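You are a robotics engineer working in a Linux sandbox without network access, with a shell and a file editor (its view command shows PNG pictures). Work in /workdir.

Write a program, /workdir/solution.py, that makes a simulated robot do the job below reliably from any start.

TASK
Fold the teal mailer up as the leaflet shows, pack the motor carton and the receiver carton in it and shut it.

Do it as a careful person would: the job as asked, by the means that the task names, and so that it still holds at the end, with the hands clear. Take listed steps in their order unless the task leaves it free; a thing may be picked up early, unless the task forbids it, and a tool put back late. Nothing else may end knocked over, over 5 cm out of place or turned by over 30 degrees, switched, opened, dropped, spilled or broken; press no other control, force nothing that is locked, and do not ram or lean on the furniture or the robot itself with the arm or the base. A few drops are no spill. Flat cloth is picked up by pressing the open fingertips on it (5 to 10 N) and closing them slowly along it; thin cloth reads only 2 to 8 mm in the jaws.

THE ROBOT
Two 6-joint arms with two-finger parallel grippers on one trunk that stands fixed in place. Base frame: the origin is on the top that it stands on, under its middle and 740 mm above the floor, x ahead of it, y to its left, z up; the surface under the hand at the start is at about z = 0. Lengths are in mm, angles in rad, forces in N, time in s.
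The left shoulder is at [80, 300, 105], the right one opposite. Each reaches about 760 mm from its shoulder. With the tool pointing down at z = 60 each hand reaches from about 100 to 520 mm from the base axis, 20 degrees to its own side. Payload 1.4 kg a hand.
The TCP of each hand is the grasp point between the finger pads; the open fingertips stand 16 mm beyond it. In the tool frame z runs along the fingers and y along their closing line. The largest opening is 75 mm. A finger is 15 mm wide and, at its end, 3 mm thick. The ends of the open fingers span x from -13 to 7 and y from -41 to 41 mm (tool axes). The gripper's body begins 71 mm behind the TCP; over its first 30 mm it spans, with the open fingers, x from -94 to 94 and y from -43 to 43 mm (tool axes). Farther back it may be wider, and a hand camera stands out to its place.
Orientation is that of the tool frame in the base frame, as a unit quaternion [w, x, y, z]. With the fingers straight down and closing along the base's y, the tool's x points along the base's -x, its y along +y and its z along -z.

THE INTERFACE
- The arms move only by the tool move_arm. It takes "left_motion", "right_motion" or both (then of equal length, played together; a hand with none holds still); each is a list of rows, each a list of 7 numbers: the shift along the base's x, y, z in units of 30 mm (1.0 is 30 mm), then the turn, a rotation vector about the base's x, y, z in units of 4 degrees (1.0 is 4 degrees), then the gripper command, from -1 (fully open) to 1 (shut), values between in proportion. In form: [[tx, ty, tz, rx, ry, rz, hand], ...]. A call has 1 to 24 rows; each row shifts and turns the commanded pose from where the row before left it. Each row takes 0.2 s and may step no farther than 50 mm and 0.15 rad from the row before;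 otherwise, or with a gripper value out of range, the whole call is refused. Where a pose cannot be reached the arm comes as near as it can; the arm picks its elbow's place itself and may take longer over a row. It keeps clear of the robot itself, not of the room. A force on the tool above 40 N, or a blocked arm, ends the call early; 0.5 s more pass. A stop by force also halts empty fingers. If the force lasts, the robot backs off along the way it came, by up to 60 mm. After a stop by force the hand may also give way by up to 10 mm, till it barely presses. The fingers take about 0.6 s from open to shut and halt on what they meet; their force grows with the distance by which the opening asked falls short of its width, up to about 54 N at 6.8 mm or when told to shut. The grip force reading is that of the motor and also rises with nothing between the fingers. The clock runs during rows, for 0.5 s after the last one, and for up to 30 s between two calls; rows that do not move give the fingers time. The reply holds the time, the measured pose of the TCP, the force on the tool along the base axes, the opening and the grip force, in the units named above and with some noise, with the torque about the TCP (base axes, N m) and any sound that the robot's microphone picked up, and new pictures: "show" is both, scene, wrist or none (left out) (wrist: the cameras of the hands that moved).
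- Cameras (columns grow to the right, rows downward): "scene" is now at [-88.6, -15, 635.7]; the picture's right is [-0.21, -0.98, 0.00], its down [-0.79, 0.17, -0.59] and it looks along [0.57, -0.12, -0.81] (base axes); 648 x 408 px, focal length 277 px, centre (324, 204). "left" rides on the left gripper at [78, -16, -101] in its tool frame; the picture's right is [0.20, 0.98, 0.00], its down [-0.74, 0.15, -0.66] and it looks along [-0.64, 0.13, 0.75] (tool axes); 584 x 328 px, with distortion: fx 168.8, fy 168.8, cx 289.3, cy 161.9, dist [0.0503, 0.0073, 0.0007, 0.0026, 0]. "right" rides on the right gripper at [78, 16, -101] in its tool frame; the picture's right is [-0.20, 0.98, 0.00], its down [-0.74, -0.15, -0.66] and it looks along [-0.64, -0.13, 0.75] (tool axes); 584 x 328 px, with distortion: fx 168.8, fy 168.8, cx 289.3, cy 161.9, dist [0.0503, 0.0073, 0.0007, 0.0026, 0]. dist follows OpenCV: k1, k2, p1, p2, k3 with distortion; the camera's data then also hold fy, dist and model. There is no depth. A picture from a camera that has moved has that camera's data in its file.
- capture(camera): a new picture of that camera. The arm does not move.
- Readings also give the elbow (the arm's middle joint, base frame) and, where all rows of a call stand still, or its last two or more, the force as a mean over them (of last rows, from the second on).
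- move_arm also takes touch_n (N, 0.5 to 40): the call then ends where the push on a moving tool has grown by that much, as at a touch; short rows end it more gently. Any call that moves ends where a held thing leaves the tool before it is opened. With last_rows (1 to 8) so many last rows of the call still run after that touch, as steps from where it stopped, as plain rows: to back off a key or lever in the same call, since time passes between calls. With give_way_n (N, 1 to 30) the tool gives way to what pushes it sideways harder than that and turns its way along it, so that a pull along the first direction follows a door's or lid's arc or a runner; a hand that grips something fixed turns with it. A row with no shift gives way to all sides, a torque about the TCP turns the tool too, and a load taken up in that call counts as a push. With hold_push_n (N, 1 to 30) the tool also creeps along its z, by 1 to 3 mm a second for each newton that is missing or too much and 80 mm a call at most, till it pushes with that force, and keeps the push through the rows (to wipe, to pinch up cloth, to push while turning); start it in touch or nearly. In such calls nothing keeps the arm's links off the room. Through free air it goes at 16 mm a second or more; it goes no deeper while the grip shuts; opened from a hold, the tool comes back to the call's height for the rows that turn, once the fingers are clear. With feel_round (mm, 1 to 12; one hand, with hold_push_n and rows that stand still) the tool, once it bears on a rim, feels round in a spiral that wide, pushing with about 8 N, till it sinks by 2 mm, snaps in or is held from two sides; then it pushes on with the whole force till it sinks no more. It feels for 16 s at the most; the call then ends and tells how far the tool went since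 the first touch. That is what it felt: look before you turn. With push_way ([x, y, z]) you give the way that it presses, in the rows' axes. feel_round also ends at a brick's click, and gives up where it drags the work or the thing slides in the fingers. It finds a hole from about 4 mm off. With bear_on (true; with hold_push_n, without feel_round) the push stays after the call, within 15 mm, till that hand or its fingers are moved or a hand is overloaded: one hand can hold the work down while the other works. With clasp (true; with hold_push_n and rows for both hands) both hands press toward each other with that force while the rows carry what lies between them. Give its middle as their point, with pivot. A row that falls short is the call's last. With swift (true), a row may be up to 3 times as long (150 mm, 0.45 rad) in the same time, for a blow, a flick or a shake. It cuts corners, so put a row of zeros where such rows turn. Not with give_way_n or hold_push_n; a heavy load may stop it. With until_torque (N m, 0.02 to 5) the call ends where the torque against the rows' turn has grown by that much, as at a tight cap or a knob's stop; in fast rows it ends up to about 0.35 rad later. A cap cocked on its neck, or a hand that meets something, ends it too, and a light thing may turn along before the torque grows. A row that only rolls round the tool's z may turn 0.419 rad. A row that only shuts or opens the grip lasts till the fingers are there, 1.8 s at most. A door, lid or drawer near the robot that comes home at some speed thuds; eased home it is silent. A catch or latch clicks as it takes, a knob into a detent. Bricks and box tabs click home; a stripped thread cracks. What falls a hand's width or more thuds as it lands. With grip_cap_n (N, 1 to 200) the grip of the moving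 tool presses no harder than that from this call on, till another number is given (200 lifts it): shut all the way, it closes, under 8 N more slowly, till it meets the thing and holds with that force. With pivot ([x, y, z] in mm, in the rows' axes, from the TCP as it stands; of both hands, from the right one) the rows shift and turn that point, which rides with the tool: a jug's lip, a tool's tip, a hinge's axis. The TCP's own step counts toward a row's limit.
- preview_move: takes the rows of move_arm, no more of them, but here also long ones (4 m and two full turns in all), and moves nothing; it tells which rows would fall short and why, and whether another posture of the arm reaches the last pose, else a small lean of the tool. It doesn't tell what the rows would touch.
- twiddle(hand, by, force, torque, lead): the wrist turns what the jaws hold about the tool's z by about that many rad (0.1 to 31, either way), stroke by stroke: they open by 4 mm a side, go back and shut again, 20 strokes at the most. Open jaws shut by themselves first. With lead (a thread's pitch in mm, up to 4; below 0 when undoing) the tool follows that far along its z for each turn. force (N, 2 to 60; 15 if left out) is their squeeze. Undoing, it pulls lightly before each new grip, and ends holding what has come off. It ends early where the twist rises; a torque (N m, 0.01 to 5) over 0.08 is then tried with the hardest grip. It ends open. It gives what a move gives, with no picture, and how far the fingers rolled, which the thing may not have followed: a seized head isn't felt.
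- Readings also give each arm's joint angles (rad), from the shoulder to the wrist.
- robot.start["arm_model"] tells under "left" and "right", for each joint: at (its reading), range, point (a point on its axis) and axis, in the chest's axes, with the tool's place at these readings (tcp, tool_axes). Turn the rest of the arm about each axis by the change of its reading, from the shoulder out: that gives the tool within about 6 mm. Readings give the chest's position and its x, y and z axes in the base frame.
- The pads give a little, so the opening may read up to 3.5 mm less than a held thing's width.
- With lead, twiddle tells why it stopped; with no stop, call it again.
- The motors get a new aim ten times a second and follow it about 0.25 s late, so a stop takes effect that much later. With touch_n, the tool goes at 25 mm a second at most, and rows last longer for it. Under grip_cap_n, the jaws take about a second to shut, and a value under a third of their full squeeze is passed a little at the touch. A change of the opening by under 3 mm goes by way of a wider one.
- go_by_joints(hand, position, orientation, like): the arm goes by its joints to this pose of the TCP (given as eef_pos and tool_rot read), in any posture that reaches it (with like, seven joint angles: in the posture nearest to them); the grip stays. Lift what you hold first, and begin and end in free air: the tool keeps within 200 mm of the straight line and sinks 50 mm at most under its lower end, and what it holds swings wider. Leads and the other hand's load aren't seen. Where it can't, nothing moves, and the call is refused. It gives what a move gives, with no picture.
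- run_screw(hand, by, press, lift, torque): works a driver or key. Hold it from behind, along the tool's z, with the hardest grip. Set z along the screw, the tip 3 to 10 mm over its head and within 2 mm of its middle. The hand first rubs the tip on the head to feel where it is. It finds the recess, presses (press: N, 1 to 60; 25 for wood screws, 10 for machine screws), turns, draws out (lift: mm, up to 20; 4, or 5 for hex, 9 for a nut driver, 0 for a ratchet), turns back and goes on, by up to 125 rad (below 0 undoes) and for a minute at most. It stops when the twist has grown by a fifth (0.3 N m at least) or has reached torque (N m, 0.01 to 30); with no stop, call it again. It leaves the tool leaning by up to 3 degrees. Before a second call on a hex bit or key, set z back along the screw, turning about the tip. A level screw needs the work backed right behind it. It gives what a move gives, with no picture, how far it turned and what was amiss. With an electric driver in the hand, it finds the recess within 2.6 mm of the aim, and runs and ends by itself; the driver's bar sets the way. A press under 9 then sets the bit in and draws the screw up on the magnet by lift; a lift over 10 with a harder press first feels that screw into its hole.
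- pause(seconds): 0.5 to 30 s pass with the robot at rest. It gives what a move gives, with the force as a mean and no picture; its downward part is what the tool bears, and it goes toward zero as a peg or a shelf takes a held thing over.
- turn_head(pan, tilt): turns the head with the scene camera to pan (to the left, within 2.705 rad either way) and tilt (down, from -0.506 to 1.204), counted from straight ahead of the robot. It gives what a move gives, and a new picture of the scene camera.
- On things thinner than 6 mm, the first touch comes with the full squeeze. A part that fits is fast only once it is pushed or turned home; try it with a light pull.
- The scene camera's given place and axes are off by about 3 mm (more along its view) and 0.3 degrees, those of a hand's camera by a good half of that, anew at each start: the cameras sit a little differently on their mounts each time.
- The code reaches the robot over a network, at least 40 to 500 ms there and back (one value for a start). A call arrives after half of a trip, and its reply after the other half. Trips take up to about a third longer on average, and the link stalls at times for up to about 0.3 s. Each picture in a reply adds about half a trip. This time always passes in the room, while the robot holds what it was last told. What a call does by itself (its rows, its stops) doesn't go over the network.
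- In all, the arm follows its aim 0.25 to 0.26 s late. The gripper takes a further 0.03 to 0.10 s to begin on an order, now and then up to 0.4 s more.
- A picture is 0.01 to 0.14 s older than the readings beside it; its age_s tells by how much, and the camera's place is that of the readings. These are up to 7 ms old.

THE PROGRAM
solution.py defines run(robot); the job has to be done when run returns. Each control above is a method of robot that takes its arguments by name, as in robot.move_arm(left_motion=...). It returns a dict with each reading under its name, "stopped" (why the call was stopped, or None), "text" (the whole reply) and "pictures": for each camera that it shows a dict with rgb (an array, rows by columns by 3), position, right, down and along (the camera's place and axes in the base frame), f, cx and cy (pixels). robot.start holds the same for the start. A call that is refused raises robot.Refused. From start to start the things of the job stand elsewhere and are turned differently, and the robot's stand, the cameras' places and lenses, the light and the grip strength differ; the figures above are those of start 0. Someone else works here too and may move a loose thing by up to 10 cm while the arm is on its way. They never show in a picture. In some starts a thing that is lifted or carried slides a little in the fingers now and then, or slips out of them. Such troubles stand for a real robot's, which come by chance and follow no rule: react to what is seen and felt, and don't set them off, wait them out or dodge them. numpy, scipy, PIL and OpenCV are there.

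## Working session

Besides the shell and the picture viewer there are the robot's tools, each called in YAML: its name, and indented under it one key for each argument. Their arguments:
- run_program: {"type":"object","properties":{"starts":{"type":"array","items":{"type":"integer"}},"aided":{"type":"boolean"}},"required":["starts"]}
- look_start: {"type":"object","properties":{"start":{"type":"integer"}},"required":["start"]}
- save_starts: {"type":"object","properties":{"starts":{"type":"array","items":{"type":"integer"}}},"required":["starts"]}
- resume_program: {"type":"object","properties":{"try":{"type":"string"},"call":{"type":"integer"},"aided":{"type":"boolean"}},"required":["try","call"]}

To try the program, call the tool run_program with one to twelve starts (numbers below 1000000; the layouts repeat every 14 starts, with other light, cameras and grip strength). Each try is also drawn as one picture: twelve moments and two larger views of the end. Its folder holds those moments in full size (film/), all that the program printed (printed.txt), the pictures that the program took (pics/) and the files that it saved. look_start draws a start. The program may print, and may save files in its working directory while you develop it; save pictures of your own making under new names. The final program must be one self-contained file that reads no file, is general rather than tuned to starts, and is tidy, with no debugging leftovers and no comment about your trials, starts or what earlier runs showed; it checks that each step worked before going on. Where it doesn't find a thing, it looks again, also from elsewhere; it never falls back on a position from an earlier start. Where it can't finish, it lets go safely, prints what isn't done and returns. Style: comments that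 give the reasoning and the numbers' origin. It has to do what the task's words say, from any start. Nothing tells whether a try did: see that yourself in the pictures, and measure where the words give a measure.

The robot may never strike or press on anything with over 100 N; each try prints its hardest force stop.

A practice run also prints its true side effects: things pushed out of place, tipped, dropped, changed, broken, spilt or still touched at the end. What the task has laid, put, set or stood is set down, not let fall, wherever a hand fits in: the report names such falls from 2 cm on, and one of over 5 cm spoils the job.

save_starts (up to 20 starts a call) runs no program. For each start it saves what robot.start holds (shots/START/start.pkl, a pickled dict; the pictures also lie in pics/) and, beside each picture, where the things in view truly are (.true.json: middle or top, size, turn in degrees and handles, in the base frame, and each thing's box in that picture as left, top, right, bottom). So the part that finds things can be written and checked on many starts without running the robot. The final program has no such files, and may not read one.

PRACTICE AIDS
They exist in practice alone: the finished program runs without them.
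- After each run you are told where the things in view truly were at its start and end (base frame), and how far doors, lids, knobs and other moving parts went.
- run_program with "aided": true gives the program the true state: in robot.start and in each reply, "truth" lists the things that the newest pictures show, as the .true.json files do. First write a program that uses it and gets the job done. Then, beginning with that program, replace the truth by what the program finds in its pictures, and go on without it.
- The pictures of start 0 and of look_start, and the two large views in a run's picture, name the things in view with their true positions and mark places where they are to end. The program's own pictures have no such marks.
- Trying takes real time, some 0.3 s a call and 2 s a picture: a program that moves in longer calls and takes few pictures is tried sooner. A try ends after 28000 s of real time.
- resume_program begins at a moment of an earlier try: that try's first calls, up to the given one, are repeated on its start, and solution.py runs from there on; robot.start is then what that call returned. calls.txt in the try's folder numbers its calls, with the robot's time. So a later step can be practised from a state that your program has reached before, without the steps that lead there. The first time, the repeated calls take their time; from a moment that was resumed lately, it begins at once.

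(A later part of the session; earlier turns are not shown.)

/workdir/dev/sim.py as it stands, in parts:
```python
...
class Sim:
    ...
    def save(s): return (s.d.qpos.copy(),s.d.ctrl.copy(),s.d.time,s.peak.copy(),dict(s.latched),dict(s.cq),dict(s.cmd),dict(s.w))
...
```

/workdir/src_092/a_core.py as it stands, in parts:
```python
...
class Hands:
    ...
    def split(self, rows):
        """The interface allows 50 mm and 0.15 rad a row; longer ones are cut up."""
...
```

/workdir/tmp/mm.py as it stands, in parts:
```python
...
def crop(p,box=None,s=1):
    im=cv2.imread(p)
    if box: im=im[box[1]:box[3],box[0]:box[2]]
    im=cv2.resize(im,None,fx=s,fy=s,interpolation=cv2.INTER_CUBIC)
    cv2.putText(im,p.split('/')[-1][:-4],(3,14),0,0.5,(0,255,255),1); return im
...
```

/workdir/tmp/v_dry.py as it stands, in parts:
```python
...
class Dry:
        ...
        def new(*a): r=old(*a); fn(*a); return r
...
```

```bash
cd /workdir; sed -n 1321,1742p solution.py
```

```text
        H.go({"left": at(HOME, 60, 40)})
        self.park()
        self.look(zip(("x", "y", "yaw"), HOME))

    def back_wall(self, attempt):
        """The lid overhangs the bench, so the right hand gets under it and lifts it with the back
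        wall. The left hand holds the base, and moves out to the side wall before the lid gets to it."""
        H, start = self.hands, self.eyes["back"] - 15
        self.until("turning the blank round", lambda: self.is_at(HOME, 20), self.swing)
        f, g = self.frame("right"), self.frame("left")

        def under_lid(a):
            u, z = arc(173, a, np.interp(a, [0, 60, 90, 130], [30, 20, 8, 3]))
            pose = (180, np.interp(a, [0, 20, 90, 150], [64, 68, 55, 30]), np.interp(a, [80, 120], [0, -10]))
            return f.way((u, np.interp(a, [60, 90], [35, 42]), z), pose, 0)

        def on_wall(a, force=0, off=3):
            (u, z), push = arc(52, a, off), 165 if force > 5 else a
            return f.way((u, 20, z), (180, np.interp(a, [120, 130, 146], [35, 32, 15]), -5), 0,
                         force * np.array([-sind(push), 0, cosd(push)]))

        if start < 15:
            start = 32
            self.press("left", g, (-8, 55), (90, 0, 33), 18, 90)
            H.go({"right": [f.way((222, 130, 60), (180, 64, 5), 0), f.way((222, 105, -25), (180, 64, 0), 0),
                            f.way((222, 35, -38), (180, 64, 0), 0)]}, step=25)
            H.go({"right": [under_lid(a) for a in np.linspace(0, 76, 10)]}, step=25, rest=1)
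            H.go({"right": [under_lid(a) for a in np.linspace(76, start, 6)]}, step=25)
            self.release("left", 40)
        else:
            H.go({"right": [moved(under_lid(start), f.axes @ [0, out, 0]) for out in (130, 0)]}, step=25)
        H.go({"left": g.way((0, 137, 50), (180, 28, 0), 0)})
        self.press("left", g, (0, 137), (180, 28, 0), 20, 40)
        H.go({"right": [under_lid(a) for a in np.linspace(start, 130, 13)]}, step=25, rest=1)
        # The last of the way is pressed on the wall itself, or the lid's crease would give instead.
        # The ears bear on the side walls by then, and their creases yield by a degree or two a second.
        H.go({"right": [on_wall(130, 2, 6), on_wall(138, 4)]}, step=15, rest=1)
        H.go({"right": [on_wall(143, 10), on_wall(147, 18)]}, step=6, rest=1)
        for force in range(19, 27):
            u, _, z = f.local(H.tip("right"))
            if np.degrees(np.arctan2(z - CARD / 2, u - 49)) > 151.5 + 4 * attempt:
                break
            H.go({"right": on_wall(149, force)}, rest=2)
        H.go({"right": [on_wall(a) for a in np.linspace(146, 85, 6)]
              + [on_wall(85, 0, 15), moved(on_wall(85, 0, 15), f.axes @ [20, 145, 20])]}, step=20)
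        self.release("left")
        self.park()
        self.look({"back": 85, "left back ear": -20, "right back ear": -20})

    def on_front(self, f, a, width, up=0, force=0):
        """A hand that comes from its side and has the front wall, at the angle a, between its fingers."""
        return f.way(fold((-88, 54, CARD / 2), front=a) + [-0.2 * up, 0, up], (90, max(a - 90, -14), 27 - up / 8), width, (0, 0, -force))

    def to_front(self, f, a):
        """The open hand's way down to that grip. It passes a bent tuck flap by leaning away from it."""
        lean, out = (76, 25) if self.eyes["tuck"] > 30 else (a, 0)
        above, low = (Way(self.on_front(f, a, 36, up).tip, self.on_front(f, lean, 36, up).R, 36) for up in (60, 0))
        return [moved(above, f.axes @ [0, out, 0]), above, low, self.on_front(f, a, 36)]

    def hold_front(self, h, place):
        """Takes the mailer by its front wall, moves it to a place and holds it down there. A hand
        that holds it already keeps it where it is."""
        if self.holding and self.holding[0] == h:
            return
        self.let_go()
        H, f, a = self.hands, self.frame(h), self.eyes["front"]
        H.go({h: self.to_front(f, a)[:2]}, step=25)
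        H.go({h: self.to_front(f, a)[2:]}, step=12)
        H.go({h: [self.on_front(f, a, width) for width in (14, 10.5, 7, 0)]}, rest=1)
        if not 1 < H.width(h) < 8:
            raise Setback("the front wall is not in the grip")
        self.carry(h, place)

    def carry(self, h, place):
        """Slides the held mailer to a place, so slowly that cartons in it stay where they are."""
        f = Frame(place, h)
        self.hands.go({h: [self.on_front(f, 90, 0), self.on_front(f, 90, 0, force=10)]}, step=3, rest=1)
        self.holding = h, f, 90
        self.look({**dict(zip(("x", "y", "yaw"), place)), "front": 90})
        if not self.is_at(place, 20, 10):
            raise Setback("the mailer has not come along")

    def let_go(self):
        """Ends the hold on the front wall, if there is one, and sees where the mailer has stayed."""
        if self.holding:
            (h, f, a), self.holding = self.holding, None
            self.hands.go({h: [Way(force=(0, 0, 0)), Way(width=7), Way(width=36), *self.to_front(f, a)[::-1]]}, step=18)
            self.park(h)
            self.look()

    def withdraw(self):
        """A hand that holds the mailer leaves last, and the way it came, so that it is not dragged."""
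        if self.holding:
            self.back_out(OTHER[self.holding[0]])
            with contextlib.suppress(Setback):
                self.let_go()
        super().withdraw()

    def back_ear(self, h):
        """Two sweeps of the fingertip: one from behind the wall, and one from the side that takes
        the ear nearly flat onto the wall."""
        self.hold_front(OTHER[h], STATION[h])
        H, f, back = self.hands, self.frame(h), min(self.eyes["back"], 86)

        def at(a, R, force=0):
            # The push on the ear also turns the wall: forward at first, then backward.
            angles = dict(back_ear=a, back=back + force * np.interp(a, [0, 90, 150], [3, 0, -8]))
            return f.way(fold((71, 113.7, -4), **angles), R, 0, spin(**angles) @ [0, 0, force])

        R = leaning(195, 104, 56)
        H.go({h: [moved(at(-20, R), f.axes @ shift) for shift in ([20, 55, 40], [28, 25, 15], [28, 0, 0])]}, step=25)
        H.go({h: [at(a, R, 1.7 * (a > -10)) for a in np.linspace(-20, 118, 9)]}, step=10, rest=2)
        H.go({h: [at(a, R) for a in (95, 70, 45)] + [moved(at(35, R), f.axes @ [0, 60, 30])]}, step=14, rest=1)
        R = leaning(80, 116, 48)
        H.go({h: [moved(at(18, R), f.axes @ shift) for shift in ([-20, 75, 35], [-8, 28, 8], [0, 0, 0])]}, step=20, rest=1)
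        H.go({h: [at(a, R, 1.7 * (a > 45)) for a in np.linspace(28, 172, 13)]}, step=12, rest=1)
        H.go({h: [at(a, R) for a in np.linspace(157, 80, 5)] + [moved(at(80, R), f.axes @ [-10, 45, 15])]}, step=20, rest=1)
        self.look({f"{h} back ear": 90})

    def front_ear(self, h):
        """One sweep of the fingertip from the side, which takes the ear nearly flat onto the wall."""
        self.hold_front(OTHER[h], STATION[h])
        H, f = self.hands, self.frame(h)

        def at(a, force=0):
            angles = dict(front_ear=a, front=self.eyes["front"])
            return f.way(fold((-82, 112.7, -4), **angles), leaning(92, 84, 46), 0, spin(**angles) @ [0, 0, force])

        H.go({h: [moved(at(0), f.axes @ [0, 45, 10]), moved(at(-50), f.axes @ [-5, 30, 10]), at(-50)]}, step=25)
        H.go({h: [at(a, 1.7 * (a > 0)) for a in np.linspace(-35, 158, 15)]}, step=12, rest=1)
        # Only from behind the wall does an ear that still stands out show against the bench.
        H.go({h: [at(a) for a in np.linspace(143, 70, 6)]
              + [moved(at(70), f.axes @ shift) for shift in ([0, 60, 30], [80, 85, 40])]}, step=20, rest=1)
        self.look({f"{h} front ear": 90})
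        self.park(h)

    def right_back_wall(self, h):
        """A back wall that leans back lifts its ears into the way of the side walls. A push behind
        the lid sets it up as far as the ears allow."""
        H, f, start = self.hands, self.frame(h), self.eyes["back"]

        def at(a, out=0):
            u, z = arc(112, a, 5)
            return f.way((u, 84 + out, z), (180, 62, 6), 0)

        H.go({h: [at(start, 90), at(start - 18, 80), at(start - 18)]}, step=25)
        H.go({h: [at(a) for a in np.linspace(start - 18, 94, 5)]}, step=12, rest=1)
        H.go({h: [at(72), at(70, 80), at(90, 100)]}, step=20)
        self.park(h)
        self.look()

    def raise_side(self, h):
        """The holding hand tips the mailer by 8 degrees, which lifts this side off the bench. The
        other gets under it and raises the outer wall."""
        H, f, (o, g, upright) = self.hands, self.frame(h), self.holding
        held, tipped, edge = self.on_front(g, upright, 0), turn_deg(g.axes[:, 0], 8 * SIGN[h]), g.point((0, 83, 0))
        low = lambda v, z: f.way((SIDE_U, v, z), (180, 48, 0), 0)

        def raised(a, force=0):
            return f.way(fold((SIDE_U, 194, -4 - 17 * sind(max(42 - a, 0))), outer=a),
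                         (180, np.interp(a, [15, 90], [48, 60]), np.interp(a, [10, 60], [0, SIDE_PITCH])), 0,
                         spin(outer=a) @ [0, 0, force])

        H.go({o: Way(edge + tipped @ (held.tip - edge) + 2 * UP, tipped @ held.R, 0, (0, 0, 0)), h: low(232, 40)}, step=25)
        H.go({h: [low(228, 7), low(194, 6)]}, step=14)
        H.go({o: [held, self.on_front(g, upright, 0, force=12)], h: raised(14)}, step=12, rest=1)
        H.go({h: [raised(a, 1) for a in np.linspace(14, 94, 9)]}, step=18, rest=1)
        # A mailer that turns in the grip is not tipped far enough, and the finger meets the cut edge.
        if np.linalg.norm(H.tip(h) - H.goal[h].tip) > 12:       # the crease alone holds it back by 5 mm at most
            raise Setback(f"the finger has caught on the {h} side's edge")

    def raise_sprung_side(self, h):
        """A side that has sprung open is taken between the open fingers, the lower one under it."""
        H, f, start = self.hands, self.frame(h), min(self.eyes[f"{h} outer"], 85) - 10

        def at(a, out=0):
            return f.way(fold((SIDE_U, 138, -2), outer=a) + [0, out, 0], (180, 55, SIDE_PITCH), OPEN, finger=(0, 1, -1))

        H.go({h: [at(start, 75), at(start)]}, step=20)
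        H.go({h: [at(a) for a in np.linspace(start, 92, 6)]}, step=12, rest=1)

    def side_wall(self, h):
        """Raises the outer wall, rolls the inner one over the ears and presses its tabs home."""
        self.hold_front(OTHER[h], STATION[h])
        H, again = self.hands, h in self.rolled
        if self.eyes["back"] < 83 and self.eyes[f"{h} outer"] < 70:
            self.right_back_wall(h)
        self.raise_sprung_side(h) if again else self.raise_side(h)
        self.look({f"{h} outer": 90}, ())
        if self.eyes[f"{h} outer"] < 70:
            raise Setback(f"the {h} outer wall has not come up")
        f, clicks = self.frame(h), H.clicks

        def rolled(a, width=None, load=1):
            """One finger turns the inner wall by a, while the other backs the outer wall. The first
            slides away from the creases as it goes: under that pull the narrow top folds first."""
            inner, r = max(a - 90, min(a / 2, 7)), np.interp(a, [5, 60, 120, 155], [24, 30, 41, 48])
            tip = fold((SIDE_U, 151 + r, -0.5), inner=inner, top=a - inner, outer=90)
            roll = np.interp(a, [30, 45, 70, 90, 120, 150, 170], [60, 56, 42, 33, 20, 7, 3])
            if width is None:
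                width = min(OPEN, (85.5 - tip[1]) / cosd(roll)) if a > 45 else OPEN
            force = load * spin(top=a, outer=90) @ [0, 1.5, 120 / (r + 7)]
            return f.way(tip, (180, roll, SIDE_PITCH), width, np.minimum(force, 0), finger=(0, -1, 1))

        if not again:
            H.go({h: [rolled(5, width, 0) for width in np.linspace(0, OPEN, 11)]}, step=12)
            H.go({h: [rolled(a) for a in (15, 30, 45)]}, step=6, rest=1)
        self.rolled.add(h)
        # The halts give the top's crease time to take its set.
        for angles in ((60, 72), (84, 96), (108, 120), (130, 140), (150, 155)):
            H.go({h: [rolled(a) for a in angles]}, step=6, rest=1)
        self.seat(h, clicks)

    def seat(self, h, clicks):
        """The fingers pinch the double wall to its finished thickness of 10 mm, which brings the
        tabs over their slots, and slide down it, which pulls the tabs in. The slots leave about a
        millimetre of play, so several openings are tried. Tabs that stay in their slots without a
        click are pressed home from above."""
        H, f = self.hands, self.frame(h)
        at = lambda z, width, force=0: f.way((SIDE_U, 80, z), (180, 3, SIDE_PITCH), width, (0, 0, -force))
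        for width, force in ((9.1, 8), (10.1, 8), (8.7, 13), (9.7, 10), (10.4, 8)):
            if H.clicks == clicks:
                H.go({h: at(21, width)}, step=3, rest=2)
                H.go({h: [at(19, width, 6), at(8, width, force)]}, step=2.5, rest=2)
                H.go({h: Way(force=(0, 0, 0))}, rest=1)
            if H.clicks == clicks:
                H.go({h: [Way(width=15), at(24, 15)]}, step=8)
        v = f.local(H.tip(h))[1]
        H.go({h: [Way(width=30), Way(width=30), f.way((SIDE_U - 15, v + 3, 80), (180, 6, SIDE_PITCH), 30)]}, step=20, rest=1)
        shut = {f"{h} {name}": 90 for name in ("outer", "top", "inner", "front ear", "back ear")}
        for spot in (0, -20, 15):
            if H.clicks == clicks:
                self.look(shut, ())
                if self.eyes[f"{h} outer"] < 80:
                    break
                top = lambda z, force=0: self.frame(h).way((spot, 79, z), (180, 10, SIDE_PITCH), 0, (0, 0, -force))
                H.go({h: [top(80), top(80), top(66)]}, step=10)
                H.go({h: [top(62, 8), top(62, 18)]}, step=3, rest=3)
                H.go({h: [top(64), top(80)]}, step=10)
        self.park(h)
        if H.clicks > clicks:
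            self.eyes.locked |= set(shut)
        self.look(shut)

    def fold_tray(self):
        """Steps 2 to 5 of the leaflet. The limits are the angles from which the next step can go on."""
        eyes = self.eyes
        self.until("folding the front wall", lambda: eyes["front"] > 70, self.front_wall)
        eyes.travel["front"] = (70, 92)
        self.until("folding the back wall", lambda: eyes["back"] > 81.5, self.back_wall)
        self.clear_bench()
        for h in ("right", "left"):
            self.until(f"folding the {h} back ear", lambda: eyes[f"{h} back ear"] > 65, lambda n: self.back_ear(h))
            self.until(f"folding the {h} front ear", lambda: eyes[f"{h} front ear"] > 65, lambda n: self.front_ear(h))
        for h in ("left", "right"):
            self.until(f"folding the {h} side", lambda: f"{h} inner" in eyes.locked, lambda n: self.side_wall(h))
        self.bring_to(LID_STATION)

    def bring_to(self, place):
        """Leaves the tray standing free at a place."""
        def attempt(n):
            if not self.is_at(place, 5, 3):
                self.carry(self.holding[0], place) if self.holding else self.hold_front("left", place)
            self.let_go()

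        # The ears in the side walls now leave the front and back walls a few degrees of play.
        self.eyes.travel.update(front=(81, 92), back=(81, 92))
        self.until("moving the tray", lambda: self.is_at(place, 18, 9) and not self.holding, attempt)

    def tuck_flap(self, attempt):
        """The left hand pinches the lid below the crease. The right one twists the flap over, and
        then presses it further with one finger."""
        H, f, g = self.hands, self.frame("right"), self.frame("left")
        lid = dict(lid=self.eyes["lid"], back=self.eyes["back"])
        aside = lambda way, shift: moved(way, f.axes @ shift)

        def on_lid(width, out=0):
            return g.way(fold((158 + out * sind(24), 60 + out * cosd(24), CARD / 2), **lid), spin(**lid) @ side_on(24), width)

        def on_flap(a, width, out=0):
            return f.way(fold((237.5 + out * sind(55), 12 + out * cosd(55), CARD / 2), tuck=a, **lid),
                         spin(tuck=a, **lid) @ side_on(55), width)

        def over_flap(a, out=0, force=2):
            off = 1.5 + 3 * max(cosd(a), 0)
            tip = (203.5 + 44 * cosd(a) + off * sind(a) + out, 12 + out, 1.5 + 44 * sind(a) - off * cosd(a))
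            push = force * np.interp(a, [48, 88], [0, 1]) * np.array([-max(cosd(a), 0), 0, -sind(a)])
            return f.way(fold(tip, **lid), spin(**lid) @ side_on(55), 60, push, finger=(-1, 0, 0))

        H.go({"left": [on_lid(55, 90), on_lid(55)]}, step=25)
        H.go({"left": on_lid(0)}, rest=2)
        start = self.eyes["tuck"]
        H.go({"right": [aside(on_flap(start, 50), shift) for shift in ([0, 150, -50], [0, 90, -10], [0, 50, 0], [0, 0, 0])]}, step=25)
        H.go({"right": on_flap(start, 0)}, rest=2)
        H.go({"right": [on_flap(a, 0) for a in np.linspace(start, 94, 10)[1:]]}, step=20, rest=1)
        H.go({"right": [on_flap(a, 0) for a in np.linspace(94, 48, 5)[1:]] + [on_flap(48, 30)] * 2 + [on_flap(48, 30, 40)]}, step=20)
        H.go({"right": [over_flap(48, 25), over_flap(40)]}, step=20)
        H.go({"right": [over_flap(a) for a in np.linspace(48, 90, 6)]}, step=15, rest=1)
        H.go({"right": [over_flap(a) for a in np.linspace(90, 110 + 8 * attempt, 4)]}, step=8, rest=1)
        H.go({"right": [over_flap(a, force=0) for a in np.linspace(95, 55, 4)]
              + [over_flap(55, 15, 0), aside(over_flap(55, 15, 0), [0, 90, 0])]}, step=15)
        H.go({"left": [on_lid(55)] * 3 + [on_lid(55, 90)]}, step=25)
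        self.park()
        self.look({"tuck": 57})

    def wing(self, h, attempt):
        """One finger turns the wing in while the other backs the lid, and both pinch it nearly flat.
        It then stays at just over 90 degrees; under 85 it would land on the side wall."""
        self.hold_front(OTHER[h], WING_STATION[h])
        H, f, start = self.hands, self.frame(h), self.eyes["back"] + 0.4 * self.eyes["lid"] - 12

        def at(a, back=90, out=0, width=None):
            off = 1.5 + 3 * max(cosd(a), 0)
            depth, force = 40 * sind(a) - off * cosd(a), 0
            if width is None:
                width = 60 if a < 100 else min(60, depth + np.interp(a, [100, 130], [12, 1.5]))
                force = 2.4 * (back > 80)
            tip = (154, 71.4 + 40 * cosd(a) + off * sind(a) + out, 1.5 + depth + np.interp(a, [0, 30, 90, 130], [0, 8, 5, 0]))
            return f.way(fold(tip, back=back), spin(back=90) @ side_on(24), width,
                         (-force * max(cosd(a), 0), -force * sind(a), 0), finger=(-1, 0, 0))

        H.go({h: [at(0, start, 60), at(0, start)]}, step=25)
        H.go({h: [at(0, back) for back in np.linspace(start, 90, 4)] + [at(a) for a in np.linspace(0, 100, 9)]}, step=12, rest=1)
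        H.go({h: [at(a) for a in np.linspace(100, 171 + 2 * attempt, 8)]}, step=8, rest=5 + 5 * attempt)
        H.go({h: [at(a, width=72) for a in np.linspace(145, 85, 4)] + [at(85, out=70, width=72)]}, step=15)
        self.park(h)
        self.look({f"{h} wing": 90})

    def lean_front(self):
        """Leans the front wall out as far as its ears allow, which leaves the tuck flap 8 mm more
        room. The right hand presses on its side wall, or the tray would tip instead."""
        self.hold_front("left", WING_STATION["right"])
        H, f, g = self.hands, self.frame("right"), self.holding[1]
        on_side = lambda z, out=0, force=0: f.way((5, 77 + out, z), (180, 30, 15), 0, (0, 0, -force))
        H.go({"right": [on_side(85, 50), on_side(78, 9), on_side(69)]}, step=15, rest=1)
        H.go({"right": [on_side(62), on_side(62), on_side(62, 0, 8)]}, step=3, rest=1)
        H.go({"left": self.on_front(g, 79, 0, force=4)}, step=2, rest=3)
        H.go({"left": self.on_front(g, 82, 0)})
        H.go({"right": [on_side(64), on_side(78, 9), on_side(85, 50)]}, step=15)
        self.park("right")
        self.holding, self.eyes.state["front"] = ("left", g, 82), 82
        self.let_go()

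    def shut(self, attempt):
        """One finger lies on the tuck flap and one behind the lid. The flap is kept bent far enough
        to pass inside the front wall while the lid comes down; then the lid is pressed home."""
        upright = self.eyes["lid"] < 15
        if upright:
            self.lean_front()
        self.eyes.travel.update(lid=(-10, 95), tuck=(30, 95))
        H, f, flap, back = self.hands, self.frame("right"), min(self.eyes["tuck"], 75), self.eyes["back"]
        ajar = 0 if upright else self.eyes["lid"] + back - 90       # where an earlier attempt has left the lid
        # The finger lies r from the flap's crease. The flap's edge clears the front wall if it is
        # bent by 98 degrees or more, and the soft wrist loses about 10 of `bent`. The hand lags
        # behind the lid so that its body clears the flap.
        v, r, bent, lag, lift = 4, 38, 116, 20, 2
        normal = lambda a: np.array([-sind(a), 0, cosd(a)])

        def on_flap(a, lid=0, lean=0, behind=0, up=0, load=0.7):
            """The flap at a and the lid at `lid`; the hand leans forward by `lean`, and the rear
            finger stays `behind` the lid. The forces are those that the two creases take."""
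            if lid < ajar:
                lid, lean = ajar, ajar - lag
            angles = dict(lid=lid, back=np.interp(a, [flap + 10, 95], [back, 91]))
            tip = fold((203.5 + r, v, -1.5 * max(cosd(a + lid - lean), 0)), tuck=a, **angles)
            R, (along, _, across) = spin(back=90 + lean), spin(**angles).T
            width = (tip - fold((150, 0, 0), **angles)) @ across / (R[:, 2] @ across)
            lever = (tip - width * R[:, 2] - fold((110, v, 0), **angles)) @ along
            on_tuck = 160 * np.interp(a, [flap, bent], [0.15, 1]) / r
            on_lid = max(0, 170 * min(1, lid / 15) - on_tuck * (r + 93.5 * cosd(a))) / lever * (behind == 0)
            force = load * (on_lid * normal(lid + 90) + on_tuck * normal(lid + a + 90))
            return f.way(tip + (up + lift) * UP, R @ side_on(50), min(OPEN, width + behind), np.minimum(force, [0, 99, 99]),
                         finger=R[:, 2])

        # How far from the lid's hinge the rear finger lies when the front one leaves the flap.
        reach = 93.5 - r * sind(bent - 90 + lag) / cosd(lag)

        def on_lid(lid, lean, width, force=3, up=0):
            return f.way(fold((110 + reach, v, 0), lid=lid, back=91) + (up + lift) * UP, spin(back=90 + lean) @ side_on(50),
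                         width, (0, 0, -force), finger=(1, 0, 1))

        if ajar < 60:
            start = on_flap(flap, behind=18, up=30, load=0)
            H.go({"right": [moved(start, f.axes @ [ajar * out / 150, out, up]) for out, up in ((150, -30), (90, 0), (0, 0))]}, step=25)
            H.go({"right": [on_flap(a, np.interp(a, [flap, 85], [0, 4]), np.interp(a, [70, 95], [0, 5 - lag]),
                                    np.interp(a, [flap, 100], [18, 12])) for a in np.linspace(flap, 94, 6)]}, step=8, rest=1)
            H.go({"right": [on_flap(96, 5, 5 - lag, 5), on_flap(bent - 8, 7, 7 - lag)]}, step=4, rest=1)
            for a, lids, step in ((bent - 8, (10, 16, 22), 10), (bent - 8, (28, 33, 38), 10), (bent, (46, 50, 54), 8), (bent, (58, 63), 8)):
                H.go({"right": [on_flap(a, lid, lid - lag) for lid in lids]}, step=step, rest=1)
            H.go({"right": [on_lid(64, 33, 45), on_lid(64, 26, 50), on_lid(65, 20, 55), on_lid(67, 15, 60)]}, step=10, rest=1)
        else:
            H.go({"right": on_lid(67, 15, 60, 0, 30)})
        H.go({"right": [on_lid(lid, 12, 60) for lid in (72, 78, 84, 90)] + [on_lid(90, 12, 60, 10)]}, step=5, rest=2)
        # The front finger then squeezes the front wall against the flap, which holds by friction.
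        H.go({"right": [on_lid(90, 12, width, 10) for width in np.linspace(56, 95.5 - reach, 8)]}, step=5, rest=2)
        H.go({"right": [on_lid(90, 12, 32, 6), on_lid(90, 12, 36, 6), on_lid(90, 12, 36, 0), on_lid(90, 12, 36, 0, 30)]}, step=6)
        H.go({"right": on_lid(90, 0, 60, 0, 100)})
        self.park()
        self.look({"lid": 90, "tuck": 90, "back": 90, "front": 90})

    def close_lid(self):
        """Steps 6 and 7 of the leaflet. The lid stays down only if its flap is inside the front wall."""
        eyes = self.eyes
        self.bring_to(LID_STATION)
        self.until("folding the tuck flap", lambda: eyes["tuck"] > 45, self.tuck_flap)
        for h in HANDS:
            self.until(f"folding the {h} wing", lambda: eyes[f"{h} wing"] > 84, lambda n: self.wing(h, n))
        self.until("shutting the lid", lambda: eyes["lid"] + eyes["back"] > 175, self.shut)


def run(robot):
    job = Folder(robot)
    steps = [("get ready", job.wake), ("clear the bench", job.clear_bench), ("fold the tray", job.fold_tray),
             ("pack the cartons", job.pack_all), ("shut the mailer", job.close_lid)]
    for n, (_, step) in enumerate(steps):
        try:
            step()
        except (GiveUp, robot.Refused) as trouble:
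            job.withdraw()
            print(f"Stopped at {trouble}. Not done: {', '.join(name for name, _ in steps[n:])}.")
            return
    print("The mailer is folded, packed and shut.")
```

```bash
cd /workdir; python3 - <<'E'
from PIL import Image, ImageDraw
import glob, numpy as np
fs=sorted(glob.glob('runs/092_start4001/pics/*_scene.png'))[-12:]
im=Image.new('RGB',(4*360,3*330))
for i,f in enumerate(fs):
    a=Image.open(f).convert('RGB').crop((270,85,390,195)).resize((360,330),Image.LANCZOS)
    a=Image.fromarray((255*(np.asarray(a)/255)**0.7).astype('uint8'))
    ImageDraw.Draw(a).text((3,3),f.split('/')[-1],fill='yellow')
    im.paste(a,((i%4)*360,(i//4)*330))
im.save('mont4001.png')
E
```

```text
(no output)
```

View /workdir/mont4001.png

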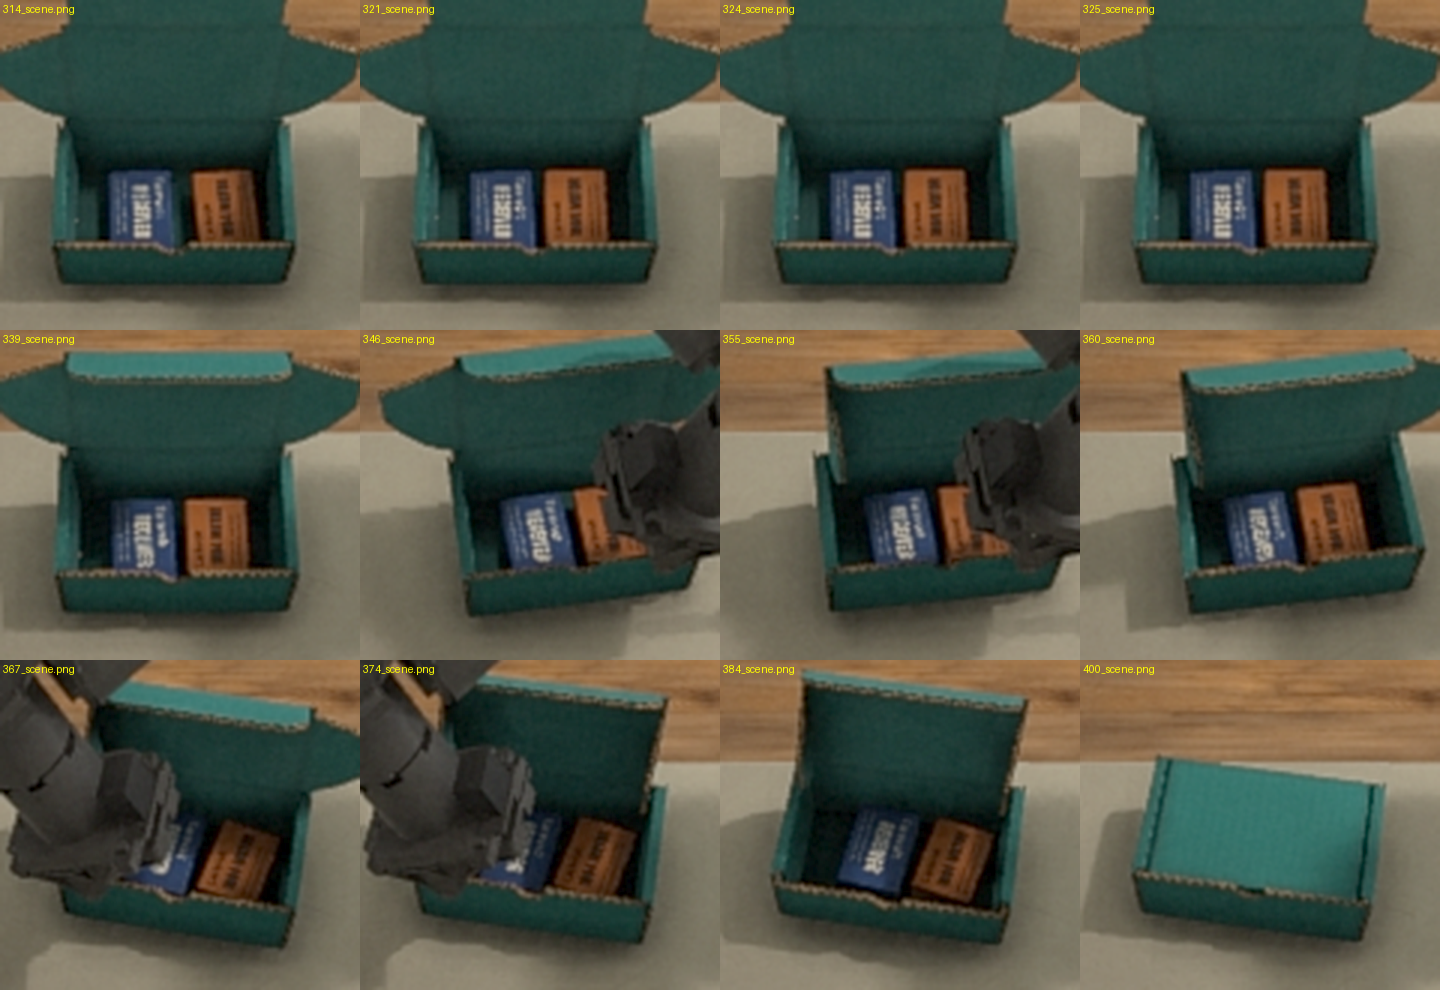

